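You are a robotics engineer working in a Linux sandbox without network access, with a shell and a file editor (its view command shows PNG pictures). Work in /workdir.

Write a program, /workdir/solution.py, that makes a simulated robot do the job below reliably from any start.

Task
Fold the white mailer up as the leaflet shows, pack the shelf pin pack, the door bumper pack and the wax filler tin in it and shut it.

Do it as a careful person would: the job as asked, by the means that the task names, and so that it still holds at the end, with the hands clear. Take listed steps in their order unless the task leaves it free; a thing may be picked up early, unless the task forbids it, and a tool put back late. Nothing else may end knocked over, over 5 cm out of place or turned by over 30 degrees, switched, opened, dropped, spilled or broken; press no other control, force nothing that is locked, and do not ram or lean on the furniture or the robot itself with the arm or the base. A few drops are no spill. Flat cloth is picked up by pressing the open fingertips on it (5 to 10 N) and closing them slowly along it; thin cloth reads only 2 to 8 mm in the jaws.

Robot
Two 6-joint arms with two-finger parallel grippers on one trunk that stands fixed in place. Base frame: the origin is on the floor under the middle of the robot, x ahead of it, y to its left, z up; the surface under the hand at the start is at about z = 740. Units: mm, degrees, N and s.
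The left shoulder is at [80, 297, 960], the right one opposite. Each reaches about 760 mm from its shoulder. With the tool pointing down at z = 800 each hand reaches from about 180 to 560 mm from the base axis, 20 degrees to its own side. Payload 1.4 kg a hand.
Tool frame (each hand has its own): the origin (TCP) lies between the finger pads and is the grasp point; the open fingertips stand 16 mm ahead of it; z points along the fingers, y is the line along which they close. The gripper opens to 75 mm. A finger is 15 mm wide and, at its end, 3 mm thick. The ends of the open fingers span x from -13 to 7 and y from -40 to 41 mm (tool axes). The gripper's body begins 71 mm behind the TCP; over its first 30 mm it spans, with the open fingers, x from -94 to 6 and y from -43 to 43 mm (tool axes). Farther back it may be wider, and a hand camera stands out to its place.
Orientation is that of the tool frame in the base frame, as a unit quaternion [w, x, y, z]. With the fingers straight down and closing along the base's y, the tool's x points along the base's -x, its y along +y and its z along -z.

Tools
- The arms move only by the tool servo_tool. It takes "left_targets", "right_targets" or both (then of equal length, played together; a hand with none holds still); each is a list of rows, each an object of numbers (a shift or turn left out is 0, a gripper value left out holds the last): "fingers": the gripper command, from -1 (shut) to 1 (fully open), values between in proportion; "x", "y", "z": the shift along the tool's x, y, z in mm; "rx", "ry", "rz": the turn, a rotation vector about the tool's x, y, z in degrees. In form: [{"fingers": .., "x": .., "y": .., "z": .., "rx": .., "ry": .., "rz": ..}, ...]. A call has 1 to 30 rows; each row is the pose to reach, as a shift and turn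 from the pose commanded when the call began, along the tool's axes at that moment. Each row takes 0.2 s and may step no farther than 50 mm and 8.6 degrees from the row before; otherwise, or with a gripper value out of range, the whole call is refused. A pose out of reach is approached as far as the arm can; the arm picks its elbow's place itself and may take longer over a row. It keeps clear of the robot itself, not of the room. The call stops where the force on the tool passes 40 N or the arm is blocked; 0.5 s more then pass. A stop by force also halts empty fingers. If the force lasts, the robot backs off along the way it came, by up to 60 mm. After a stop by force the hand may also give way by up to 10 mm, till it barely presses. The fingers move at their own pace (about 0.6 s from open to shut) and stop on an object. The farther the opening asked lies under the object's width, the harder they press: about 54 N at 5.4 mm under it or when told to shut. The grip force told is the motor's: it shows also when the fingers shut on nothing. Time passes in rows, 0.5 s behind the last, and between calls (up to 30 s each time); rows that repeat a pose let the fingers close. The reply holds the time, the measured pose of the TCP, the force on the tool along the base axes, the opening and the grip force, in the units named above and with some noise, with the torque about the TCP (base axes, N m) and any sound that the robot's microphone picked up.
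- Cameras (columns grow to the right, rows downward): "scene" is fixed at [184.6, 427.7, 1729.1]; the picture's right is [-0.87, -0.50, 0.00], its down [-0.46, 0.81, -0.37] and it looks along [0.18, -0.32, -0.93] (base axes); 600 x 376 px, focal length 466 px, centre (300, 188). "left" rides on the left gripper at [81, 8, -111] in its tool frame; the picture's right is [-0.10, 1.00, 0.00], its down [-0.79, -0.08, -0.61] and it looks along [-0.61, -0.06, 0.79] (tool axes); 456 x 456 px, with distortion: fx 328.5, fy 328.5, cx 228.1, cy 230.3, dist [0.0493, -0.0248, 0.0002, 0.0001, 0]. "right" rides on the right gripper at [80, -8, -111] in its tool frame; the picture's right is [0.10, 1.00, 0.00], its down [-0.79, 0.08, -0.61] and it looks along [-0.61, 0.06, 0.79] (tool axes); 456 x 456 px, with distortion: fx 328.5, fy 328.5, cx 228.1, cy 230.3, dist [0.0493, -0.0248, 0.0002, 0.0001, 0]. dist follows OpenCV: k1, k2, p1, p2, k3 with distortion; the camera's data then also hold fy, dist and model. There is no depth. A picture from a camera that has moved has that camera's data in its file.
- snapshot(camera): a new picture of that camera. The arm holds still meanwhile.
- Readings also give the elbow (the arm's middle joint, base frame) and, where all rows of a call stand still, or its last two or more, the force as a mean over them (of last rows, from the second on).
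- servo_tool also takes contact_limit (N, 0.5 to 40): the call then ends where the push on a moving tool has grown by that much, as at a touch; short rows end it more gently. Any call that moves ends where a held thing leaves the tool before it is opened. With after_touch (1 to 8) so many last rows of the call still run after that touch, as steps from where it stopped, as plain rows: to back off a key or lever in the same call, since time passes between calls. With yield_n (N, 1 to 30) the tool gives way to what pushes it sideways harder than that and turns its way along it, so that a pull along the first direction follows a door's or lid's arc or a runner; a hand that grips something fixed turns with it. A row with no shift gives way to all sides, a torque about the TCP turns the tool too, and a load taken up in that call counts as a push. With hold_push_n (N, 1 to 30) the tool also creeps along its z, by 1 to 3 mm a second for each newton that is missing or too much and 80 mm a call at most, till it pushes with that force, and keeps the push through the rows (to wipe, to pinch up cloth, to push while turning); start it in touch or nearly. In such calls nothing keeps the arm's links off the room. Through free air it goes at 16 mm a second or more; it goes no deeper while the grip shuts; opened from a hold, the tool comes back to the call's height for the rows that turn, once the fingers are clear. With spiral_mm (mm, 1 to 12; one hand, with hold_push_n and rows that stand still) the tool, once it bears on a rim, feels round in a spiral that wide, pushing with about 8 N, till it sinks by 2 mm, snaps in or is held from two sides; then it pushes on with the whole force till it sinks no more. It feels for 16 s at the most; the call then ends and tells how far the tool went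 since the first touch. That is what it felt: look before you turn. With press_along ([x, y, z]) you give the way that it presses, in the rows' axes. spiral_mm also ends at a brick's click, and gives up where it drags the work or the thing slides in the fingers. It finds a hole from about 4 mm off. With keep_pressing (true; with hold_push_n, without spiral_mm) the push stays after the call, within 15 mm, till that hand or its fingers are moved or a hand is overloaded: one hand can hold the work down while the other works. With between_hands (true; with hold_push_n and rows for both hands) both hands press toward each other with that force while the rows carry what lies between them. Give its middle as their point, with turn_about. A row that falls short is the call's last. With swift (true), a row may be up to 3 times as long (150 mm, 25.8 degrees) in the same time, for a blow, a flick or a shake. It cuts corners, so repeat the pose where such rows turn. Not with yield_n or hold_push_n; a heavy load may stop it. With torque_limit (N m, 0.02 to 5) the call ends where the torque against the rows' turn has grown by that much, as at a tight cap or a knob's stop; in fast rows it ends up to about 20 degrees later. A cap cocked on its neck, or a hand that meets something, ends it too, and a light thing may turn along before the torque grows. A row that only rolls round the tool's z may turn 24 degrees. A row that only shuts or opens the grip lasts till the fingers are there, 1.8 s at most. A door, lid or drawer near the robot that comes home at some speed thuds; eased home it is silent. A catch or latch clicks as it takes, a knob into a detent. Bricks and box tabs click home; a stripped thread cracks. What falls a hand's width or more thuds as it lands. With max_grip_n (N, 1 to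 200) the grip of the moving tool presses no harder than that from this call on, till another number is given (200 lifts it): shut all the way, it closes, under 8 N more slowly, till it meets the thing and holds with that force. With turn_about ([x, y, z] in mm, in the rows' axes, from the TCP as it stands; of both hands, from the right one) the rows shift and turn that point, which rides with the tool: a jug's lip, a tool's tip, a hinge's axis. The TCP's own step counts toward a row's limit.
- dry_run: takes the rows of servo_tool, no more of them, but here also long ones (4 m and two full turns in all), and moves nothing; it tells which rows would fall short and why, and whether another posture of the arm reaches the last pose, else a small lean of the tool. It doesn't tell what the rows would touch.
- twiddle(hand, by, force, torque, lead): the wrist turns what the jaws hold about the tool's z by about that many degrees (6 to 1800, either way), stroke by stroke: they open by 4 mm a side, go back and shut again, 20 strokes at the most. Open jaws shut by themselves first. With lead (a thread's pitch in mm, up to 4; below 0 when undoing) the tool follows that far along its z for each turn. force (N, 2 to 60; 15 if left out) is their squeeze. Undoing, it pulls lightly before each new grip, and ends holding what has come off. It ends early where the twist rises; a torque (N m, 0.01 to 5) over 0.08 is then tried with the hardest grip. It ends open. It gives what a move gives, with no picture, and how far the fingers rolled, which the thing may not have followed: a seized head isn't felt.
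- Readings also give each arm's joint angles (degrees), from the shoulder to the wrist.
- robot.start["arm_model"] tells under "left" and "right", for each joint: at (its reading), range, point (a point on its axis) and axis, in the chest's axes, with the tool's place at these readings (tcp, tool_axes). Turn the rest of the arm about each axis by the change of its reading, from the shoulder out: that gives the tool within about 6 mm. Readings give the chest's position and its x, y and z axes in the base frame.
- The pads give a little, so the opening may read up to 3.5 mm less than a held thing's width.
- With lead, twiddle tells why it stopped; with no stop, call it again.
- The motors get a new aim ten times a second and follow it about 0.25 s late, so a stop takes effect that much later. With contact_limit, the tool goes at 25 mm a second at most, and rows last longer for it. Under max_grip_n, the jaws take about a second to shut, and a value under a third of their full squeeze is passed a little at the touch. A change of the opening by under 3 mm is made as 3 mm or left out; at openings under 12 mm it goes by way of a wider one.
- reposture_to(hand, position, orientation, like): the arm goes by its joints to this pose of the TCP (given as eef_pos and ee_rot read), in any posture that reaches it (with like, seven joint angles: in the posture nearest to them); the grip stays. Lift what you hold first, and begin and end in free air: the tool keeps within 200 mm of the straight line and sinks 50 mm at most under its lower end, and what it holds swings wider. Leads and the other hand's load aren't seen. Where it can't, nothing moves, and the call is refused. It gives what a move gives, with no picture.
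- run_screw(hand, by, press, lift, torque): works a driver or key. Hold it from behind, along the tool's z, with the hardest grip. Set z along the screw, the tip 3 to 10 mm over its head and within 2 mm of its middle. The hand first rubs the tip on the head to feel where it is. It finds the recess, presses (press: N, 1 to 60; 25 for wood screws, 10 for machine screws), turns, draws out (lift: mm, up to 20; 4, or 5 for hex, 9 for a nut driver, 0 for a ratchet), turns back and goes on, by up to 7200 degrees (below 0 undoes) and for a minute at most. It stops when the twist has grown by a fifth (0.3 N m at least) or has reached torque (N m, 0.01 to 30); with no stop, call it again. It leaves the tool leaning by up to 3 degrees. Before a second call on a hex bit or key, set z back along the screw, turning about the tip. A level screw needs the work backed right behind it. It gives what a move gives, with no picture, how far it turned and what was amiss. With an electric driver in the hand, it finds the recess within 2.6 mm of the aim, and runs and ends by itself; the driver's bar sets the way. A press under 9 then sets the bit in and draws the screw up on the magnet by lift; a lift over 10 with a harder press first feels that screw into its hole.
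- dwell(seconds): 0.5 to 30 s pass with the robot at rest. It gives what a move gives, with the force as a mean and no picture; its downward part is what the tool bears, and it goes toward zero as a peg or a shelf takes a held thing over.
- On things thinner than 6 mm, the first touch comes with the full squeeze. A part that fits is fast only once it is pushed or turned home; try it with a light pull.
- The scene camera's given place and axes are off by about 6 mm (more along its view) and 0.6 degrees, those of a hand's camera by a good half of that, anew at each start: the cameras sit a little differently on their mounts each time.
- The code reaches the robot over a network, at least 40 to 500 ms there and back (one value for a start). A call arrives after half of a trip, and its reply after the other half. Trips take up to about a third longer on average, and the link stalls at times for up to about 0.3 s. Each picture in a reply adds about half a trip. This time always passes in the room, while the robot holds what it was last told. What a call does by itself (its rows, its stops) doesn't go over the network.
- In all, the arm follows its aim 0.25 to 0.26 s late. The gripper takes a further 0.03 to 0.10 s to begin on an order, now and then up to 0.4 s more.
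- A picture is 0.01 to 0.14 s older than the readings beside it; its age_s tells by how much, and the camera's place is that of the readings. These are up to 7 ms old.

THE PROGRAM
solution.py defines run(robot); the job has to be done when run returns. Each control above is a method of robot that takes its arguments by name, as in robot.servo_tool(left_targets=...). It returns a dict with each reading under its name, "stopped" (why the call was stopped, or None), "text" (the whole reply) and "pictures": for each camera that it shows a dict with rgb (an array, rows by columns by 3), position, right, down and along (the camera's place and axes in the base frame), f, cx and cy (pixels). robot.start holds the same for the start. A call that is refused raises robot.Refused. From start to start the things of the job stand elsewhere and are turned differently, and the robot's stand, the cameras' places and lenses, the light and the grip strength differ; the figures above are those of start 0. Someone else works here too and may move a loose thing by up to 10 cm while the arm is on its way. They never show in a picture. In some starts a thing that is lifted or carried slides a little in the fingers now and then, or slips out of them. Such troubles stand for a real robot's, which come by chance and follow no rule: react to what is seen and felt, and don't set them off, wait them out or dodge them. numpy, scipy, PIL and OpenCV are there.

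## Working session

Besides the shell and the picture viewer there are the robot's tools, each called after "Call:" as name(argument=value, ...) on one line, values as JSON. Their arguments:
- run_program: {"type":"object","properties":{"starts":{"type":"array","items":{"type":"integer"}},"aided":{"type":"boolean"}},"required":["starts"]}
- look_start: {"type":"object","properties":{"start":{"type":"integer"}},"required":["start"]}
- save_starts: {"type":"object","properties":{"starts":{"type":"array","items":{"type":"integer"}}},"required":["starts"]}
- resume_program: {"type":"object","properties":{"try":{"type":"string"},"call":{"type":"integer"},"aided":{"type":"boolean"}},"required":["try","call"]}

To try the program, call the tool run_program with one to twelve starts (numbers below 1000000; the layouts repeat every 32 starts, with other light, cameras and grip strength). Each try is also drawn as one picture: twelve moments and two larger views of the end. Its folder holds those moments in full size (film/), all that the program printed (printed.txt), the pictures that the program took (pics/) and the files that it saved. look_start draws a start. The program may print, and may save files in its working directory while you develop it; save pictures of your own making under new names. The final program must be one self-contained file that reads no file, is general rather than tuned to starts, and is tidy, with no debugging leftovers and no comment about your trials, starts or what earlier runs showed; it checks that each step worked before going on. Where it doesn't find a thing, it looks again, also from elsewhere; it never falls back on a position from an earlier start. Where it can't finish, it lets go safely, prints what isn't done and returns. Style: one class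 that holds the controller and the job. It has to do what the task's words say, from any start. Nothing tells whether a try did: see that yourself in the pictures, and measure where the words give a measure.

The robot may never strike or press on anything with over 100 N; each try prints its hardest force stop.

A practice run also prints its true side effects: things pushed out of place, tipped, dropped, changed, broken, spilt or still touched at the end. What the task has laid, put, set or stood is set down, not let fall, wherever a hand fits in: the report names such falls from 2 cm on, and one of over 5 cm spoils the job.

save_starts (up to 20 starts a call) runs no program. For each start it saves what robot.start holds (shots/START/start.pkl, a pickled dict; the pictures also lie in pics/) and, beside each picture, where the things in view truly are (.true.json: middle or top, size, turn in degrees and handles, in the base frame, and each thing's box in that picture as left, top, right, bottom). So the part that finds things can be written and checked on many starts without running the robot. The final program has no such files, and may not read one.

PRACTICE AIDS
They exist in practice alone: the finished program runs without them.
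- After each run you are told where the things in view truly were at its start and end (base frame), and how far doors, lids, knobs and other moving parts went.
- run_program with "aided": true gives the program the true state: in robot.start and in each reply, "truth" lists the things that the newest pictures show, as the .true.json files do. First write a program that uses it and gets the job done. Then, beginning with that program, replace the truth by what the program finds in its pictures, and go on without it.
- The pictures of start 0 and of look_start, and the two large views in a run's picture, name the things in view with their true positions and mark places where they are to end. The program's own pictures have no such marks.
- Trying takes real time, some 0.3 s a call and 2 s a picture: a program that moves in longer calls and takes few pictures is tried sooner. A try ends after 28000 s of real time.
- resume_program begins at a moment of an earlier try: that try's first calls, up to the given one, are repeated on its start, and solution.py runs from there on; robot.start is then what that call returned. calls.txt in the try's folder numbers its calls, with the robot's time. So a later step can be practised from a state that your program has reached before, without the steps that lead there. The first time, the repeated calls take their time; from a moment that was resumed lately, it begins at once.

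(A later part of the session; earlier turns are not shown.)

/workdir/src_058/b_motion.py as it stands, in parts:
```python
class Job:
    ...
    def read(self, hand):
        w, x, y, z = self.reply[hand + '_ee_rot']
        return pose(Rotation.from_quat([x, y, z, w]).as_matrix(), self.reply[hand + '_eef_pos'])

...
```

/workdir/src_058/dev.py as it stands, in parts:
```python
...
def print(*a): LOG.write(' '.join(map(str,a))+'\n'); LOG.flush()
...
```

```bash
cd /workdir && sed -n '/^== right_side/,/^== pack/p' runs/054_start125/log.txt | grep -v "held thing" | cut -c1-170 | awk '!/jaws/ || (c++%5==4)'; echo; sed -n '/^== right_side/,/^== pack/p' runs/055_start159/log.txt | grep -v "held thing" | cut -c1-170 | head -8; echo; sed -n '/^== left_side/,/^== right_side/p' runs/056_start180/log.txt | grep -v "held thing" | tail -28 | cut -c1-150
```

```text
== right_side [702] t=1219
[706] look lift_side 0.72 e[2.5 1.1 0.2] ri=28(+1~2) lt=80(-10~0) li=100(+10~0)  back:86
[708] gripped r [193 -4 18] e[-2 -4 -3] F[1 0 1] g2.3/31 B(420,205,-93,0) rt:2 ri:31
[709] lifted (89, 24) r [116 -2 103] e[16 -2 -6] F[7 -2 0] g2.3/32 ro:68 ri:24
[717] look roll_side 0.68 e[ 0.7  2.8 -0.1] ro=42(+0~6)? ri=28(-0~6) lt=80(-11~0) li=100(+10~0)  B(389,131,-86,1) ro:35 ri:28 lid:-3
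[720] rolled r [93 25 42] e[12 1 15] F[2 -2 14] g53.5/29 ro:70 rt:11 ri:67
[722] shut r [119 24 25] e[29 0 7] F[3 0 17] g51.8/46 rfe:89 ro:46 rt:9 ri:96 rbe:82
[726] 6 r [120 24 27] e[0 -4 -1] F[2 -4 9] g50.5/40 ro:48 rt:6
[735] jaws r [121 24 27] e[1 -4 -1] F[2 -4 9] g50.5/12
[736] 13 r [121 24 26] e[1 -5 -2] F[2 -4 13] g50.8/13
[737] 18 r [122 24 24] e[1 -5 -3] F[0 -5 19] g51.2/15
[738] 22 r [122 24 22] e[1 -4 -4] F[1 -8 23] g51.8/18 ro:46
[739] 25 r [123 25 18] e[3 -3 -6] F[2 -8 24] g54.1/17 ro:43 ri:102
[740] 28 r [128 25 5] e[7 -3 -13] F[2 -6 24] g61.1/12 ro:33 rt:9 ri:114 rbe:78
[741] 31 r [130 23 -1] e[9 -5 -6] F[3 -7 29] g61.4/13
[742] 34 r [128 25 -1] e[8 -3 0] F[5 -8 31] g61.4/13
[744] shut r [125 28 7] e[5 0 8] F[5 -5 19] g60.7/43
[748] 6 r [126 29 11] e[-1 0 0] F[0 0 6] g58.7/43 rfe:87 rt:11 ri:111 back:84
[757] jaws r [127 28 11] e[0 -1 0] F[0 0 4] g59.7/8
[758] 13 r [128 27 10] e[1 -2 -2] F[1 0 10] g60.1/9
[759] 18 r [127 26 8] e[0 -3 -2] F[4 -3 18] g60.1/7 ri:112
[760] 22 r [127 26 7] e[1 -3 -2] F[4 -4 26] g60.1/7
[761] 25 r [128 25 3] e[2 -5 -4] F[5 -5 27] g60.4/8 back:85
[762] 28 r [129 24 0] e[2 -6 -4] F[5 -7 30] g60.7/7
[764] shut r [127 28 8] e[0 -1 4] F[5 -4 17] g59.7/40 rt:8 ri:114
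[768] 6 r [127 29 13] e[0 -1 0] F[2 -4 7] g57.4/39 ro:37 rt:10 ri:110 back:84
[777] jaws r [127 29 13] e[1 -1 0] F[1 -2 7] g58.1/15
[778] 13 r [127 28 11] e[1 -2 -2] F[1 -3 12] g58.1/15
[779] 18 r [128 27 9] e[1 -2 -2] F[4 -7 19] g58.4/16
[780] 22 r [128 27 8] e[1 -2 -2] F[2 -6 24] g58.7/18 ri:112
[781] 25 r [129 26 5] e[2 -3 -4] F[5 -7 27] g58.7/18
[782] 28 r [129 25 2] e[3 -4 -3] F[4 -7 30] g58.7/18
[783] 31 r [129 25 1] e[2 -4 -2] F[5 -8 31] g58.7/18
[785] shut r [126 29 10] e[0 0 7] F[4 -4 17] g58.1/44
[789] 6 r [128 30 12] e[1 0 0] F[-2 0 6] g57.8/42 B(393,129,-85,1)
[798] jaws r [128 30 12] e[2 0 0] F[1 -1 6] g58.7/7
[799] 13 r [128 29 10] e[1 -1 -2] F[0 -1 12] g58.7/8
[800] 18 r [127 28 8] e[1 -2 -2] F[4 -4 19] g58.7/8
[801] 22 r [127 27 7] e[1 -3 -2] F[3 -4 25] g58.7/7
[802] 25 r [128 26 4] e[2 -3 -4] F[3 -5 27] g59.1/8 back:85
[803] 28 r [129 25 0] e[3 -5 -4] F[5 -7 32] g59.4/8 ri:113
[805] shut r [126 30 9] e[0 0 4] F[4 -2 16] g58.7/42 rt:7 ri:114
[809] 6 r [126 31 12] e[-1 0 -1] F[-2 1 6] g56.8/43 back:84
[818] jaws r [127 30 13] e[0 -1 0] F[0 0 5] g57.4/15
[819] 13 r [127 29 11] e[0 -1 -2] F[0 -1 11] g57.4/15 B(393,127,-85,1)
[820] 18 r [128 28 9] e[1 -2 -2] F[2 -4 19] g57.8/16
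[821] 22 r [128 27 8] e[0 -3 -1] F[3 -4 24] g57.8/16
[822] 25 r [129 26 4] e[1 -4 -4] F[4 -4 27] g57.8/16
[823] 28 r [130 24 1] e[3 -6 -4] F[6 -5 30] g57.8/17
[824] 31 r [129 25 1] e[2 -5 -1] F[6 -7 32] g57.8/17
  [825] TROUBLE the right side does not click into its slots @ roll_side:1271 step_right_side:1417
[828] then l [-85 25 14] e[-10 1 1] F[-3 0 23] g8.9/32
[828] then r [127 29 9] e[0 -1 8] F[3 -3 17] g57.8/18
[839] look recover 0.85 front=91(+2~2) back=86(+0~2)? ro=50(+0~20)? rt=30(+0~20)? ri=75(+0~20)? rfe=92(+0~20)? rbe=90(+0~20)? lt=80(-10~0)  B(392,129,-85,0) rt:1 ri:68 rb
[841] look recover 0.86 ro=50(+0~20)? rt=30(+0~20)? ri=75(+0~20)? rfe=92(+0~20)? rbe=90(+0~20)? lt=80(-10~0) 
[844] look recover 0.72 ro=50(+12~20) rt=30(+29~20) ri=75(+7~20) rfe=89(+2~2) rbe=81(+1~2) lt=80(-10~0) 
[847] look recover 0.69 ro=50(+12~20) rt=30(+29~20) ri=75(+7~20) rfe=90(+3~2) 
[850] look recover 0.82 e[ 3.1  2.9 -0.4] ro=32(-6~2) rt=30(+29~20) ri=75(+7~20) 
[853] look recover 0.80 ro=32(-6~2) rt=30(+29~20) ri=75(+7~20) lt=80(-10~0) 
[856] look recover 0.77 ro=32(-6~2) rt=30(+29~20) ri=75(+7~20) lt=80(-10~0) 
[865] look take_wall 0.74 ro=32(-6~2) rt=30(+0~20)? ri=75(+7~20) lt=80(-10~0) li=100(+10~0) 
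[867] gripped l [-90 -25 36] e[0 -11 -10] F[0 -1 1] g8.9/40
[870] look lift_side 0.80 e[ 1.   3.1 -0.2] ro=34(-4~2) rt=30(+29~20) ri=30(-38~2) lt=80(-9~0) li=100(+9~0) 
[874] look roll_side 0.78 e[ 0.4  2.8 -0.6] rt=44(+43~2) ri=30(-38~2) rbe=84(+3~2) lt=80(-9~0) li=100(+9~0)  B(379,119,-90,0)
[876] rolled r [73 19 28] e[-8 -5 1] F[0 -1 3] g49.2/9 rfe:89 ro:87 ri:130 rbe:89 back:88
[878] shut r [90 19 16] e[0 -5 -2] F[-3 0 5] g8.2/45 ro:90 rt:57 ri:122
[882] 6 r [88 20 14] e[-3 -9 -3] F[2 -5 8] g15.5/0 rt:52
[885] 13 r [91 20 12] e[0 -8 -4] F[1 -7 16] g9.9/1 rt:64 ri:116
  [886] !!  click, click
[886] 18 r [92 21 9] e[1 -8 -5] F[1 -7 22] g9.6/0 rt:81 ri:99
== pack [895] t=1550

== right_side [370] t=700
[374] look lift_side 0.56 e[11.8 -3.  -2.3] ri=28(+0~2)  front:88
[376] gripped r [193 -4 19] e[-2 -4 -2] F[2 -1 2] g2.3/33 ri:30
[377] lifted (89, 24) r [116 -7 105] e[16 -7 -4] F[6 -4 0] g2.3/33 B(419,206,-92,0) ro:67 ri:25
  [385] TROUBLE the mailer is not to be seen @ study:776 study:1914 look:757 roll_side:1275 step_right_side:1449
[388] then l [-101 9 18] e[-10 -6 -2] F[-2 -1 17] g9.0/30 B(373,128,-84,0) ro:35 lid:-4 ri:29
[388] then r [81 30 134] e[6 0 -2] F[2 0 -1] g49.6/0
[399] look recover 0.70 ro=36(+0~20)? rt=2(+0~20)? ri=28(+0~20)? rfe=92(+0~20)? rbe=92(+0~20)?  B(372,140,-82,0) ro:33 lid:-1

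[348] jaws l [-88 30 28] e[2 -3 -2] F[1 2 1] g10.5/6 lt:54
[350] jaws l [-88 28 26] e[2 -5 -4] F[-1 -1 2] g10.8/6
[352] jaws l [-89 25 24] e[1 -8 -6] F[1 2 0] g10.8/6 B(411,169,-91,0)
[354] jaws l [-89 25 24] e[1 -8 -6] F[0 1 0] g10.5/7
[357] jaws l [-90 25 24] e[0 -8 -6] F[1 2 0] g8.4/44 B(412,171,-91,0) lt:58
[358] 13 l [-92 27 22] e[-2 -6 -4] F[0 -6 17] g8.1/43 li:121
[359] 18 l [-92 29 21] e[-2 -4 -2] F[0 -8 19] g8.1/44 B(414,171,-92,0) lt:59
[360] 22 l [-92 28 20] e[-2 -5 -1] F[0 -9 24] g8.1/44 rbe:88
[361] 25 l [-90 26 16] e[0 -7 -3] F[-1 -10 26] g8.1/43
[362] 28 l [-91 29 15] e[0 -4 0] F[-2 -13 28] g8.4/44
[363] 31 l [-92 29 15] e[-1 -4 1] F[-2 -16 32] g8.4/44 B(416,172,-93,0) li:120
[365] gripped l [-90 35 21] e[0 2 7] F[-2 -9 14] g8.4/44
[369] 6 l [-89 36 23] e[1 0 0] F[0 -1 6] g15.5/1 rbe:86 li:118 lt:54
[370] jaws l [-90 36 23] e[-1 0 0] F[0 0 3] g9.0/6 li:120 lt:60
[371] 13 l [-92 35 22] e[-2 -1 -1] F[0 1 8] g9.0/7
[372] 18 l [-90 35 21] e[0 -1 -1] F[0 -4 18] g9.0/6 li:117 lt:62
[373] 22 l [-91 35 20] e[-1 -1 -1] F[1 -7 24] g9.0/7 li:113 lt:67
[374] 25 l [-92 33 17] e[-2 -3 -3] F[0 -5 27] g8.7/31 li:108 lt:72
[375] 28 l [-92 32 15] e[-2 -4 -3] F[0 -7 33] g8.7/31
[378] gripped l [-92 36 21] e[-2 0 3] F[1 -4 19] g8.7/31 back:85
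[382] 6 l [-88 37 23] e[2 0 1] F[-1 2 2] g14.9/0 lt:66
[383] jaws l [-90 36 23] e[-1 0 0] F[-2 1 3] g9.3/4 li:114
[384] 13 l [-90 36 22] e[-1 -1 0] F[0 1 6] g9.3/4
[385] 18 l [-92 35 22] e[-3 -1 -1] F[0 0 12] g9.3/4
[386] 22 l [-90 35 20] e[-1 -2 -2] F[-1 -3 19] g9.6/5 li:106 lt:74
  [387] !!  click, click
[387] 25 l [-92 34 17] e[-2 -3 -3] F[0 -7 27] g9.6/6 li:97 lt:83
== right_side [392] t=666
```

```bash
cd /workdir && cat > t66.py <<'E'
import glob,re
for f in sorted(glob.glob('runs/05[5-8]_start*/log.txt')):
    t=open(f).read()
    for side,a,b in (('L','== left_side','== right_side'),('R','== right_side','== pack')):
        if a not in t: continue
        s=t.split(a)[1].split(b)[0]
        j=re.findall(r'\] jaws [lr] .* g([\d.]+/\d+)',s)
        if len(j)>1:
            seq=[]
            for l in s.splitlines():
                m=re.search(r'\] (jaws|6|\d\d) [lr] .* g([\d.]+/\d+)',l)
                if m: seq.append((m[1]+':' if m[1]!='jaws' else '')+m[2])
                elif 'held thing' in l and seq: seq.append('!')
                elif 'click' in l: seq.append('CLICK')
            print(f[5:8],f[14:-8],side,' '.join(seq))
E
python3 t66.py
```

```text
055 140 L 6:15.4/0 10.6/4 10.1/1 13:9.9/0 CLICK 18:9.7/0
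055 140 R 6:15.2/0 10.8/4 9.4/7 13:9.0/5 18:9.0/5 22:9.2/5 25:9.2/6 CLICK 28:9.2/6
055 147 L 6:15.2/0 10.8/5 10.2/6 ! 13:9.5/2 18:9.3/2 CLICK 22:9.6/3
055 147 R 6:15.4/1 ! 8.7/20 10.1/3 ! 13:9.8/2 CLICK 18:9.7/0
055 151 L 6:15.2/1 ! 9.9/14 10.3/8 ! 13:9.9/4 18:9.1/2 CLICK 22:9.5/3
055 151 R 6:15.2/0 ! 8.4/44 9.5/2 13:9.5/1 CLICK 18:9.5/1
055 157 L 6:15.2/1 10.6/5 ! 10.2/4 ! 13:9.6/0 CLICK 18:9.6/0
056 162 L 6:15.4/1 11.2/6 10.9/6 10.2/7 ! 13:9.9/4 18:9.3/2 CLICK 22:9.3/2
056 162 R 6:15.4/1 10.6/5 10.2/4 13:9.9/1 ! CLICK 18:9.6/0
056 170 L 6:15.5/0 ! 9.0/15 ! 10.1/5 ! 13:9.5/2 CLICK 18:9.5/1
056 173 L 6:15.0/1 11.0/6 11.0/6 10.5/7 10.8/5 10.2/7 ! 13:9.8/4 18:9.2/2 CLICK 22:9.5/3
056 180 L 6:15.2/1 ! 10.5/6 10.8/6 10.8/6 10.5/7 ! 8.4/44 13:8.1/43 18:8.1/44 22:8.1/44 25:8.1/43 28:8.4/44 31:8.4/44 6:15.5/1 9.0/6 13:9.0/7 18:9.0/6 22:9.0/7 25:8.7/31 28:8.7/31 6:14.9/0 9.3/4 13:9.3/4 18:9.3/4 22:9.6/5 CLICK 25:9.6/6
056 180 R 6:15.5/1 10.5/4 15.2/2 9.9/4 ! 13:9.6/1 18:9.6/1 CLICK 22:9.6/2
058 1011 L 6:15.0/1 10.9/6 10.6/7 ! 8.2/43 10.9/6 10.6/6 ! 13:9.8/3 18:9.4/1 CLICK 22:9.4/1
058 1011 R 6:15.2/1 ! 10.6/3 10.6/3 ! ! ! 9.9/2 13:9.4/1 CLICK 18:9.4/1
058 186 L 6:15.2/0 ! 8.2/40 10.9/5 10.8/6 10.6/6 ! 10.3/5 ! 13:9.7/3 18:9.4/1 CLICK 22:9.5/0
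058 186 R 6:15.4/1 10.8/4 12.5/1 10.4/4 13:10.0/2 ! 18:9.8/0 CLICK 22:9.6/0
058 187 L 6:15.4/1 10.6/5 ! 10.6/5 10.1/6 ! 13:9.2/1 CLICK 18:9.4/2
058 194 L 6:15.4/1 ! 13.4/1 ! 10.6/5 9.9/6 ! 13:9.3/2 CLICK 18:9.3/3
058 195 L 6:15.2/1 10.6/6 ! 9.4/6 13:9.1/3 18:9.1/3 CLICK 22:9.4/5
```

```bash
cd /workdir && cat src/e_pack.py; grep -h "items" runs/05[5-8]_start*/log.txt | awk 'NF>18' | cut -c1-170 | sed 's/  */ /g' | tail -40
```

```text
    # ---------------------------------------------------------------- packing

    @staticmethod
    def clasp(x, y, way, lean, tilt=0):
        """Tool pose that holds a thing on the table at (x, y) and leans to the heading `way`."""
        return flat(x, y, way) @ shift(z=5 + abs(tilt) * 0.4) @ rx(tilt) @ shift(-lean / 6) @ tool(0, lean)

    def gate(self):
        """A pose beside the box from which the right hand gets both into it and round its lid."""
        return shift(z=110) @ self.clasp(385, -150, 195, 30)

    def fits(self, T, rise=55, margin=8):
        """Whether the right hand gets from the gate down to a pose without touching the mailer."""
        (low, room), (high, more) = self.reach(R, T), self.reach(R, shift(z=rise) @ T)
        return (min(room, more) > margin - 5 and headroom(T) > 18 and clearance({**self.q, R: low}) > margin
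                and not self.touches(R, [low, *np.linspace(high, self.reach(R, self.gate())[0], 8)], margin))

    def crowds(self, name, points):
        """Whether another thing lies at one of these points."""
        others = [np.float32(outline_of(key, yaw) + (x, y)) for key, (x, y, yaw) in self.things.items() if key != name]
        return any(room_at(p, [other]) < 5 for p in points for other in others)

    def hemmed(self, name, x, y, way):
        """Whether another thing is in the way of the fingers that take this one."""
        aside = np.outer((1, -1), SIZES[name][0] / 2 + np.array([6, 16])).flat
        return self.crowds(name, apply(flat(x, y, way), cuboid((-12, 0, 10), aside, [0])))

    def clasps(self, name, *spot):
        """The (heading, lean) with which the right hand can take a thing where it lies or at a spot, the easiest first."""
        x, y, yaw = spot + tuple(self.things[name][len(spot):])
        home = heading([60 - x, -300 - y])
        ways = home + np.arange(-80, 81, 20) if name == TIN else (yaw + 90, yaw - 90)
        options = [(way, lean) for way in ways if not self.hemmed(name, x, y, way)
                   for lean in range(0, 37, 6) if self.fits(self.clasp(x, y, way, lean))]
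        return sorted(options, key=lambda option: abs(wrap(option[0] - home)) + abs(option[1] - 27))

    def holds(self, name):
        return abs(self.opening(R) - SIZES[name][0]) < 8

    def retire(self, *moved):
        """Takes the empty right hand back to the gate and looks for the things that may have moved."""
        self.load = None
        self.move(R, self.gate(), gap=75, by_joints=True, step=42, swing=8)
        if moved:
            self.find(*moved)

    def close_look(self, name, leeway):
        """Measures a thing's place with the hand's camera; tells whether it is about where it was, else retires."""
        before = self.things[name]
        if not self.sight(name, [self.shoot(R)], before[:2], 60):
            return self.retire(name)
        return norm(np.subtract(self.things[name], before)[:2]) < leeway or self.retire()

    def pick(self, name, way, lean):
        """Takes a thing from the table to the gate; tells whether it arrived."""
        turned = self.things[name][2]
        self.travel({R: shift(z=55) @ self.clasp(*self.things[name][:2], way, lean)}, {R: 75}, height=55)
        if not self.close_look(name, 15):
            return False
        x, y, yaw = self.things[name]
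        T = self.clasp(x, y, way + (wrap(2 * (yaw - turned)) / 2 if name != TIN else 0), lean)
        if not self.fits(T, margin=0):
            return self.retire()
        self.move(R, shift(z=24) @ T, gap=SIZES[name][0] + 24)
        self.settle(R)
        self.move(R, T, step=8, wait=1)
        if apply(self.actual(R), TIP)[2] > apply(T, TIP)[2] + 7:        # a finger has landed on something
            self.note('landed', R)
            self.move(R, shift(z=55) @ T)
            return self.retire(*self.things)
        self.grip(R, 18)
        self.note('gripped', R)
        if self.holds(name):
            self.load = (name, T)
        else:
            self.fingers(R, 75, 3)
        self.move(R, shift(z=55) @ T, step=15)
        if self.holds(name):
            self.move(R, self.gate(), by_joints=True, step=24)
        return self.holds(name) or self.retire(name)

    def put(self, name, T, height):
        """Sets the held thing down from a height; tells whether it was still held then."""
        self.move(R, shift(z=height) @ T, by_joints=True, step=24)
        self.settle(R)
        if not self.holds(name):
            return False
        self.move(R, shift(z=10) @ T, step=14)
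        self.move(R, T, step=4, wait=1)
        self.note('down', R)
        held, self.load = self.holds(name), None
        self.fingers(R, SIZES[name][0] + 9, 3)
        self.move(R, shift(z=height) @ T, step=18)
        return held

    def free_spot(self, name, outlines, lean):
        """The nearest place right of the mailer where a thing is out of the way and in easy reach. It
        is set down there with the hand at some lean or, with none, slid there."""
        start, shoulder = np.array(self.things[name][:2]), np.array([60, -300])
        others = [other[:2] for key, other in self.things.items() if key != name]

        def merit(p):
            room = [norm(p - np.array(other)) - 35 for other in others]
            room += [norm(np.linspace(start, p, 12) - other).min() - 10 for other in others if lean is None]
            return min(*room, room_at(p, outlines), 55) - norm(p - start) / 100 - max(0, norm(p - shoulder) - 470) / 6

        spots = product(np.arange(max(self.near + 45, 260), 570, 10.0), np.arange(self.right, -30, 10.0))
        for spot in sorted(spots, key=merit, reverse=True):
            way = heading(shoulder - spot)
            if (not self.hemmed(name, *spot, way) and all(self.fits(self.clasp(*spot, way, k)) for k in (24, 30, lean or 24))
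                    and (lean or self.clasps(name, *spot))):
                return spot
        self.things[name] = self.things.pop(name)       # the others go first and make room
        raise Trouble(f'there is no room for the {name}')

    def draw(self, name, spot):
        """Pulls a thing toward a spot with the shut fingers, hooked over its far edge if they reach it."""
        start, (width, length, height) = np.array(self.things[name][:2]), SIZES[name]
        way, home = spot - start, heading((60, -300) - start)
        slant = 0 if name == TIN else heading(way) - self.things[name][2]
        edge = 0.5 / max(abs(cos(slant)) / width, abs(sin(slant)) / length)
        poses = (shift(*start - beyond * unit(way), TABLE + height - under) @ tool(home + aside + roll, lean, home + aside)
                 for beyond, under in ((edge + 7, 4), (edge - 8, 0), (0, 0), (-10, 0))
                 for lean in (20, 32, 44, 52, 58, 63, 5, -15) for aside in (0, 20, 40) for roll in (0, 85, -85))
        T = next((T for T in poses if not self.crowds(name, [apply(T, TIP)])
                  and all(self.fits(shift(*way * k / 5) @ T, 18) for k in range(6))), None)
        if T is None:
            raise Trouble(f'the {name} lies out of reach')
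        self.travel({R: shift(z=18) @ T}, {R: 0}, height=height + 14, max_grip_n=20)
        if self.close_look(name, 10):
            self.move(R, T, step=5)
            self.press(R, 4)
            self.note('hooked', R)
            self.move(R, shift(*way) @ T, force=(*2.6 * unit(way), -4), step=12, wait=1)
            self.note('drawn', R)
            self.relax(R)
            self.move(R, shift(*-6 * unit(way), 45) @ self.aim(R))
            self.retire(*self.things)

    def fetch(self, name, outlines):
        """Brings a thing to a spot clear of some outlines, turned for an easy grip, or else the
        thing that hems it in; tells the spot."""
        x, y, yaw = self.things[name]
        if name != TIN and self.hemmed(name, x, y, yaw + 90):
            nearest = sorted(self.things, key=lambda other: norm(np.subtract(self.things[other][:2], (x, y))))[1]
            name = nearest if self.clasps(nearest) else name
        options = self.clasps(name)
        spot = self.free_spot(name, outlines, max(options[0][1], 12) if options else None)
        self.note(f'fetch {name} to {spot} by {options[:1]}')
        if not options:
            self.draw(name, spot)
        elif self.pick(name, *options[0]):
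            self.put(name, self.clasp(*spot, heading([60 - spot[0], -300 - spot[1]]), max(options[0][1], 12)), 55)
            self.retire(name)
        return spot

    def inside(self, name):
        return (abs(apply(inv(self.box), (*self.things[name][:2], 0))[:2]) < (85, 60)).all()

    def pack(self, name):
        x, y, way, (least, most), tilt = BERTHS[name]
        for _ in range(10):
            options = [option for option in self.clasps(name) if least - 6 <= option[1] <= most + 6]
            if not options:
                self.fetch(name, self.footprint(self.box))
                continue
            grasp = min(options, key=lambda option: abs(option[1] - np.clip(option[1], least, most)))
            self.note(f'{name} {grasp}')
            if self.pick(name, *grasp):
                self.look()
                T = shift(z=3.5) @ self.clasp(*apply(self.box, (x, y, 0))[:2], unflat(self.box)[2] + way,
                                              np.clip(grasp[1], least, most), tilt)
                beside = shift(-25, -150, 95) @ T
                self.move(R, beside, by_joints=True, step=24)
                done = self.put(name, T, 95)
                seen = self.sight(name, [self.shoot(R)], apply(T, TIP)[:2], 40)
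                self.move(R, beside)
                if done or (seen and self.inside(name)):
                    self.retire()
                    return self.things.pop(name)
                self.retire(name)
            if self.inside(name):                       # it has slipped from the fingers into the box
                return self.things.pop(name)
        raise Trouble(f'the {name} does not get into the mailer')

    def step_pack(self):
        self.travel({R: self.gate()}, {R: 75})
        self.look(R)
        self.find(*self.things)
        for name in list(self.things):
            self.pack(name)
            self.report()
 items shel [-46. 8. 12.] -178 t0 door [ 31. -14. 11.] -89 t0 wax [34. 35. 12.] -143 t0
 items shel [-38. 5. 12.] 0 t0 door [281. 177. 8.] 21 t0 wax [287. -14. 9.] -101 t0
 items shel [-38. 6. 12.] 0 t0 door [ 29. -17. 11.] 90 t0 wax [287. -14. 9.] -101 t0
 items shel [-38. 6. 12.] -1 t0 door [ 29. -18. 11.] 89 t0 wax [37. 33. 12.] -126 t0
 items shel [-40. 3. 12.] 0 t0 door [345. 110. 8.] -163 t0 wax [276. -42. 9.] -56 t0
 items shel [-41. 3. 12.] 0 t0 door [ 23. -18. 11.] -90 t0 wax [275. -41. 9.] -56 t0
 items shel [-40. 3. 12.] 0 t0 door [ 24. -18. 11.] -90 t0 wax [34. 33. 12.] -84 t0
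 items shel [-43. 1. 12.] 0 t0 door [325. 183. 8.] 75 t0 wax [303. 57. 9.] -25 t0
 items shel [-43. 1. 12.] -1 t0 door [ 30. -17. 11.] 89 t0 wax [303. 57. 9.] -25 t0
 items shel [-43. 1. 12.] 0 t0 door [ 29. -17. 11.] 90 t0 wax [36. 34. 12.] -45 t0
 items shel [-45. 9. 12.] 0 t0 door [255. 150. 8.] -169 t0 wax [242. 6. 9.] 29 t0
 items shel [-45. 9. 12.] 0 t0 door [ 31. -17. 11.] -90 t0 wax [242. 6. 9.] 29 t0
 items shel [-45. 10. 12.] 0 t0 door [ 30. -17. 11.] -91 t0 wax [34. 31. 12.] -1 t0
 items shel [-42. 6. 12.] -180 t0 door [290. 127. 8.] 177 t0 wax [228. -61. 9.] 75 t0
 items shel [-41. 6. 12.] -180 t0 door [ 23. -18. 11.] -89 t0 wax [229. -55. 9.] 76 t0
 items shel [-41. 6. 12.] -180 t0 door [ 23. -19. 11.] -89 t0 wax [33. 33. 12.] 39 t0
 items shel [-41. 3. 12.] -179 t0 door [279. 258. 8.] -46 t0 wax [358. -35. 9.] 85 t0
 items shel [-41. 3. 12.] -178 t0 door [ 31. -17. 11.] 91 t0 wax [359. -28. 9.] 86 t0
 items shel [-42. 4. 12.] -179 t0 door [ 31. -17. 11.] 90 t0 wax [37. 34. 12.] 72 t0
 items shel [-39. 2. 12.] -180 t0 door [210. -29. 8.] -147 t0 wax [200. 55. 9.] 112 t0
 items shel [-38. 1. 12.] -180 t0 door [ 24. -18. 11.] -89 t0 wax [200. 55. 9.] 112 t0
 items shel [-39. 1. 12.] -180 t0 door [ 24. -19. 11.] -89 t0 wax [33. 30. 12.] 124 t0
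 items shel [-40. 3. 12.] -180 t0 door [272. 187. 8.] -174 t0 wax [ 344. -135. 9.] 172 t0
 items shel [-40. 3. 12.] -180 t0 door [ 32. -19. 11.] -90 t0 wax [ 346. -127. 9.] 173 t0
 items shel [-40. 3. 12.] -180 t0 door [ 32. -20. 11.] -90 t0 wax [39. 28. 12.] 91 t0
 items shel [-39. 15. 12.] 0 t0 door [238. 118. 8.] 20 t0 wax [233. -87. 9.] 4 t0
 items shel [-39. 15. 12.] 0 t0 door [ 30. -17. 11.] 90 t0 wax [234. -81. 9.] 5 t0
 items shel [-40. 14. 12.] 0 t0 door [ 31. -17. 11.] 89 t0 wax [31. 34. 12.] -32 t0
 items shel [-39. 7. 12.] -180 t0 door [249. 88. 8.] 23 t0 wax [197. 17. 9.] 96 t0
 items shel [-39. 7. 12.] -180 t0 door [ 28. -17. 11.] 90 t0 wax [197. 17. 9.] 96 t0
 items shel [-40. 7. 12.] -180 t0 door [ 27. -17. 11.] 90 t0 wax [38. 33. 12.] 62 t0
 items shel [-43. 11. 12.] 179 t0 door [270. 155. 8.] 131 t0 wax [286. -78. 9.] -151 t0
 items shel [-43. 11. 12.] -180 t0 door [ 33. -17. 11.] -90 t0 wax [287. -72. 9.] -150 t0
 items shel [-43. 11. 12.] -180 t0 door [ 33. -17. 11.] -90 t0 wax [33. 36. 12.] 160 t0
 items shel [-39. 1. 12.] -180 t0 door [194. 82. 8.] 11 t0 wax [294. 20. 9.] 46 t0
 items shel [-38. 2. 12.] -180 t0 door [ 29. -19. 11.] 90 t0 wax [297. 21. 9.] 46 t0
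 items shel [-39. 2. 12.] -180 t0 door [ 29. -20. 11.] 90 t0 wax [36. 33. 12.] 23 t0
 items shel [-42. 3. 12.] 0 t0 door [ 142. -151. 8.] -94 t0 wax [ 237. -118. 9.] 41 t0
 items shel [-42. 3. 12.] 0 t0 door [ 24. -16. 11.] -91 t0 wax [ 237. -118. 9.] 41 t0
 items shel [-42. 3. 12.] 0 t0 door [ 23. -15. 11.] -90 t0 wax [34. 34. 12.] -21 t0
```

```bash
cd /workdir && cat ed.py && cat src/c_vision.py | sed -n '/def look/,/def sight/p' | head -120; cat simall.sh; cat sim.py | head -70
```

```text
A,B,C,D,E,F,V=['/workdir/src/'+x for x in('a_math.py','b_motion.py','c_vision.py','d_steps.py','e_pack.py','f_lid.py','dev.py')]
def sub(f,a,b):
    s=open(f).read(); assert s.count(a)==1,(f,s.count(a),a); open(f,'w').write(s.replace(a,b))
def cut(f,a,b,new):
    s=open(f).read(); assert s.count(a)==1,(f,a); i=s.index(a); k=s.index(b,i) if b else len(s); open(f,'w').write(s[:i]+new+s[k:])
    def look(self, *hands, doubt=5):
        """Measures the mailer's place and its flaps' angles with the scene camera and those of some hands."""
        return self.study([self.shoot(camera) for camera in ('scene', *hands)], doubt)

    def study(self, shots, doubt):
        """Fits the mailer to pictures; searches round its last place if it matches poorly there.
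        Tells the share of its edges that were found."""
        box, angle, fits = self.box, dict(self.angle), []
        wobbles = {i: WOBBLE if shot.camera in SIGN else WOBBLE * (2, 2, 4, 0.3, 0.3, 0.3) for i, shot in enumerate(shots)}
        for handicap in (0, 0.15):
            if handicap:
                self.scan(shots, unflat(box)[2] + 3 * np.arange(-doubt - 10, doubt + 11), 110 + 3 * doubt)
            found = self.fit(shots, {'box': (doubt, doubt, 0.4 * doubt), **wobbles, **self.doubt})
            fits.append((found.met.sum() / max(70, len(found.met)) - handicap, found, self.box, self.angle))
            self.box, self.angle = box, dict(angle)
            if fits[-1][0] > 0.6:
                break
            for shot in shots:
                shot.wobble[:] = 0
        share, found, *place = max(fits, key=lambda fit: fit[0])
        if share < 0.35:
            raise Trouble('the mailer is not to be seen')
        self.box, self.angle = place
        for name in self.doubt:
            afar = 0.25 if self.doubt[name] > 4 and 'ear' not in name else 0
            weight = CARRIES[name][found.owner] * np.where(found.distance < 400, 1, afar)
            if weight @ found.met > max(8, 0.65 * weight.sum()) and found.left[name][0] < 1.5:
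                self.doubt[name] = 2
            else:
                self.angle[name] = angle[name]
        return share

    def measure(self, hand, *names):
        """Looks till the angles of these flaps are known, also from other places."""
        self.look(hand)
        for name in names:
            for view in ((0, 0), (70, 20, 90), (-70, 20, -90), (0, 35)):
                middle = apply(self.panel(name), (*np.mean(PANELS[name][2], 0), 0))
                if self.doubt[name] > 4 and self.face(hand, middle, 130, *view):
                    self.look(hand)
            if self.doubt[name] > 4:
                raise Trouble(f'the {name} flap is not to be seen')

    def approach(self, hand, goal, gap, height=100, flap=None, doubt=5, **options):
        """Goes to the pose that `goal` tells and looks from there, above all at one flap; goes again
        if the mailer is found elsewhere."""
        if flap:
            self.doubt[flap] = max(self.doubt[flap], 8) if flap in self.doubt else 1
        for _ in range(3):
            T = goal()
            self.travel({hand: T}, {hand: gap}, height, **options)
            self.look(hand, doubt=doubt)
            if norm(apply(goal(), TIP) - apply(T, TIP)) < 10 and norm(turn_of(inv(T) @ goal())) < 10:
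                return
        raise Trouble('the mailer does not stay in its place')

    def scan(self, shots, yaws, span=900):
        """Looks for the mailer's outline within a span of its last place, in pictures laid flat on the table."""
        x, y = np.meshgrid(np.arange(0, 900, 4.0), np.arange(-400, 700, 4.0))
        field, best = np.zeros((2, *x.shape), np.float32), (-np.inf, None)
        for shot in shots:
            uv, depth = pixels(shot, self.viewpoint(shot), np.dstack([x, y, 0 * x + TABLE + 2]))
            uv = uv.astype(np.float32)
            light = cv2.GaussianBlur(cv2.remap(shot.light, uv, None, cv2.INTER_LINEAR), (0, 0), 0.7)
            fall = -np.array(np.gradient(light))[::-1]
            free = cv2.erode(cv2.remap(shot.free, uv, None, cv2.INTER_NEAREST), np.ones((3, 3))) * (depth > 30)
            field += fall / np.hypot(np.hypot(*fall), 0.06) * free
        field = [cv2.GaussianBlur(part, (0, 0), 1) for part in field]
        camera, place = self.viewpoint(shots[0]), unflat(self.box)[:2]
        whole = SimpleNamespace(f=shots[0].f, centre=np.array([2000, 2000]), size=np.array([4000, 4000]))
        for yaw in yaws:
            self.box = flat(*place, yaw)
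            _, points, slope = visible_edges(self.frames(), whole, camera)
            sight = points - camera[:3, 3]
            cells = ((points + sight * ((TABLE + 2 - points[:, 2]) / sight[:, 2])[:, None])[:, :2] - place) / 4 + 90.5
            stencil = np.zeros((181, 181, 2), np.float32)
            np.add.at(stencil, tuple(np.clip(cells, 0, 180).astype(int).T[::-1]), unit(slope[:, :2]))
            score = sum(cv2.filter2D(field[k], -1, stencil[..., k], borderType=cv2.BORDER_CONSTANT) for k in (0, 1))
            score *= np.hypot(x - place[0], y - place[1]) < span
            best = max(best, (score.max(), (x.flat[score.argmax()], y.flat[score.argmax()], yaw)), key=lambda choice: choice[0])
        self.box = flat(*best[1])

    def face(self, hand, target, distance, roll=0, lean=0, toward=0):
        """Takes a hand to where, that far from a point, its camera has it in free view; tells whether it got there.
        It rolls and leans as told, counted from the way to the shoulder, and leans on as the reach calls for."""
        home = heading(np.array([60, 300 * SIGN[hand]]) - target[:2])
        top = max(apply(self.panel(name), (max(outline)[0], 0, 0))[2] for name, (_, _, outline) in PANELS.items()) - TABLE
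        for more in sorted(range(-24, 61, 6), key=abs):
            T = shift(*target) @ rz(home) @ ry(more) @ tool(roll, lean, toward) @ shift(distance * 0.3 - 36, 0, -distance)
            q, room = self.reach(hand, T)
            if (room > 10 and clearance({**self.q, hand: q}) > 20 and headroom(T) > 50 and T[2, 3] > TABLE + 0.6 * distance
                    and T[0, 3] > 190 and not self.touches(hand, np.linspace(self.q[hand], q, 6)[2:], 20)):
                with suppress(Trouble):
                    self.travel({hand: T}, height=min(top + 65, 110))
                    return True
                break
        return False

    def survey(self, hand):
        """Pictures of the flat blank from many postures."""
        spots = apply(self.box, cuboid((-110, 110), (-62, 62, 140), [3]))
        spots = sorted(spots, key=lambda p: norm(p[:2] - (60, 300 * SIGN[hand])))
        views = ((270, 0), (130, 80), (190, 20, 28, 90), (110, 0, 36), (190, -20, 28, -90), (130, -80), (90, -20),
                 (220, 50), (220, -50), (160, 0, 14, 90), (160, 0, 14, -90))
        shots = (self.shoot(hand) for i, view in enumerate(views) if any(self.face(hand, spots[k], *view) for k in (i % 3, 0)))
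        return list(islice(shots, 7))

    def register(self, shot):
        """Shifts a picture's viewpoint till it agrees with the blank; tells whether it shows enough of it."""
        box, camera = self.box, self.viewpoint(shot)
        self.fit([shot], {'box': (12, 12, 4), 0: (3, 3, 6, 1.5, 1.5, 1.5)})
        found = self.fit([shot], {'box': (3, 3, 1), 0: (6, 6, 9, 3, 3, 3)}, search=False)
        D = inv(camera) @ box @ inv(self.box) @ self.viewpoint(shot)
        self.box, shot.wobble = box, np.r_[D[:3, 3], turn_of(D)]
        return found.met.sum() > max(40, 0.75 * len(found.met))

    def adjust(self, shots):
        """Finds the errors of the arms and cameras from pictures of the flat blank, leaving out
        pictures that don't agree with the rest; tells whether enough of them do."""
        shots = [shot for shot in shots if self.register(shot)]
#!/bin/bash
cd /workdir; a=${1:-32}; python3 sim.py $(seq $a $((a+15))) > /tmp/s1 & python3 sim.py $(seq $((a+16)) $((a+31))) > /tmp/s2; wait; cat /tmp/s1 /tmp/s2 | cut -c1-${2:-200} | tr -d "'"
# kinematic dry run of solution.py: reach, arm/bench clearance, hand body vs table and panels.  sim.py [layouts...]
import sys,pickle,numpy as np,cv2,json,glob
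src=open('solution.py').read().replace("LOG=open('log.txt','w')","LOG=open('/tmp/simlog%d.txt','w')"%__import__('os').getpid()).replace("'states.pkl','wb'","'/dev/null','wb'").replace("'rec.pkl','wb'","'/dev/null','wb'")
G={}; exec(src,G); globals().update({k:v for k,v in G.items() if k not in('print','run') and k[0]!='_'})
BODY=np.array([[x,y,z] for x in(-94,-70,-44,-20,6) for y in(-43,-20,0,20,43) for z in(-71,-101)]+[[-44+32*cos(a),32*sin(a),z] for a in range(0,360,45) for z in(-125,-150,-185)],float)
CAMB=np.array([[81+x,y,-111+z] for x in(-21,21) for y in(-21,0,21) for z in(-18,12)],float)
def fingers(g): return np.array([[x,s*(g/2+t),z] for s in(1,-1) for z,xs,th in((16,(-2,6),2),(-9,(-14,6),7),(-40,(-34,-14,6),14),(-65,(-52,-22,6),20)) for x in xs for t in(0,th)],float)
def stack():
    f=sys._getframe(1); names=[]
    while f: names.append((f.f_code.co_name,f.f_lineno)); f=f.f_back
    return names
class Fake:
    Refused=KeyError
    def __init__(s,st,B,items):
        s.items=items; s.held=None; s.lastgap=0; s.pushed=False
        s.start=dict(st); s.t=0; s.job=None; s.B0=B; s.rep={}; s.n=0; s.pics=0
    def reply(s):
        r=dict(s.start); r['time_s']=s.t; r['stopped']=None; s.n+=1; j=s.job; who=[n for n,l in stack()]
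        for h,T in s.T.items():
            T=forward(h,j.q[h]); q=Rotation.from_matrix(T[:3,:3]).as_quat()
            r[h+'_grip_force']=0; r[h+'_eef_pos']=T[:3,3]; r[h+'_ee_rot']=[q[3],*q[:3]]; r[h+'_finger_gap']=max(j.gap[h],8.6 if {'take_wall','roll_side'}&set(who) else 60 if 'pinch_up' in who else 2.2)
        tip=apply(j.aim(R),TIP)
        if j.gap[R]>0: s.held=None
        elif s.held is None and s.lastgap>0 and 'pick' in who:
            for t in s.items.values():
                if norm(tip-t['centre'])<16: s.held=t; s.rel=inv(j.aim(R))@flat(*t['centre'][:2],t['yaw']); s.w=t['size'][0]-1 if s.lastgap>0 else 0
        if s.held and not s.w and not norm(j.force[R]) and s.pushed: s.held=None
        s.lastgap=j.gap[R]; s.pushed=norm(j.force[R])>0
        if s.held:
            r['right_finger_gap']=s.w; x,y,a=unflat(j.aim(R)@s.rel); s.held['centre']=[x,y,749] if s.w else [*tip[:2],749]; s.held['yaw']=a if s.w else s.held['yaw']
        if s.job.force[L][2]<-25 or s.job.force[R][2]<-25: r['heard']='click, click'
        return r
    def worst(s,k,v,w=''):
        names=stack(); step=[n for n,l in names if n.startswith('step_')]; sub=[f'{n}:{l}' for n,l in names if n not in('worst','check','servo_tool','call','stream','play','move','move_both','travel','hook','approach','solve2','between','<listcomp>')][0]
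        d=s.rep.setdefault(step[0] if step else '-',{})
        if v<d.get(k,(1e9,))[0]: d[k]=(v,sub,w)
    def check(s,Q,gaps,transit):
        j=s.job; q=dict(j.q); n=len(next(iter(Q.values())))
        PF={k:inv(j.panel(k)) for k in PANELS}
        for i in range(n):
            q.update({h:Q[h][i] for h in Q}); s.worst('clear',clearance(q))
            for h in Q:
                T=j.place(h,q[h]); s.worst('room',j.reach(h,T)[1],h[0]+str(np.argmin(np.minimum(q[h]-LIMITS[:,0],LIMITS[:,1]-q[h]))))
                P=apply(T,np.r_[BODY,CAMB+[0,8*SIGN[h],0]]); s.worst('table',P[:,2].min()-TABLE)
                if transit: P=np.r_[P,apply(T,fingers(j.gap[h]))]
                for k,F in PF.items():
                    p=apply(F,P); o=np.array(PANELS[k][2],np.float32); lo,hi=o.min(0),o.max(0)
                    d=np.hypot(norm(np.maximum(np.maximum(lo-p[:,:2],p[:,:2]-hi),0)),p[:,2]); m=d.argmin()
                    if abs(F[2,2])<.99 and d[m]<12: s.worst('panel',np.hypot(min(0,cv2.pointPolygonTest(o,tuple(map(float,p[m,:2])),True)),p[m,2])-1.5,f'{h[0]} {k} '+('body' if m<len(BODY) else 'cam' if m<len(BODY)+len(CAMB) else 'finger'))
    def servo_tool(s,**k):
        for h in s.T:
            T0=s.T[h]
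            for w in k.get(h+'_targets',[]):
                T=T0@shift(w['x'],w['y'],w['z'])@turn([w['rx'],w['ry'],w['rz']]); D=inv(s.T[h])@T
                assert norm(D[:3,3])<50 and norm(turn_of(D))<8.6,(s.n,D)
                s.T[h]=T
        s.t+=.8+.2*len(k.get('left_targets',k.get('right_targets'))); return s.reply()
    def dwell(s,seconds): s.t+=seconds; return s.reply()
play=Job.play; solve=Job.solve
def solve2(j,h,T):
    q=solve(j,h,T); names=[n for n,l in stack()]
    if 'travel' not in names: f.worst('lean',-norm(turn_of(inv(T)@j.place(h,q))))
    return q
Job.solve=solve2
def hook(j,Q,gaps=None,forces=None,**k):
    f.check(Q,gaps,sys._getframe(1).f_locals.get('by_joints')); play(j,Q,gaps,forces,**k)
Job.play=hook; init=Job.__init__
def init2(j,r): init(j,r); f.T=dict(j.sent); f.job=j
Job.__init__=init2
def shoot(j,c): f.pics+=1; return SimpleNamespace(camera=c)
```

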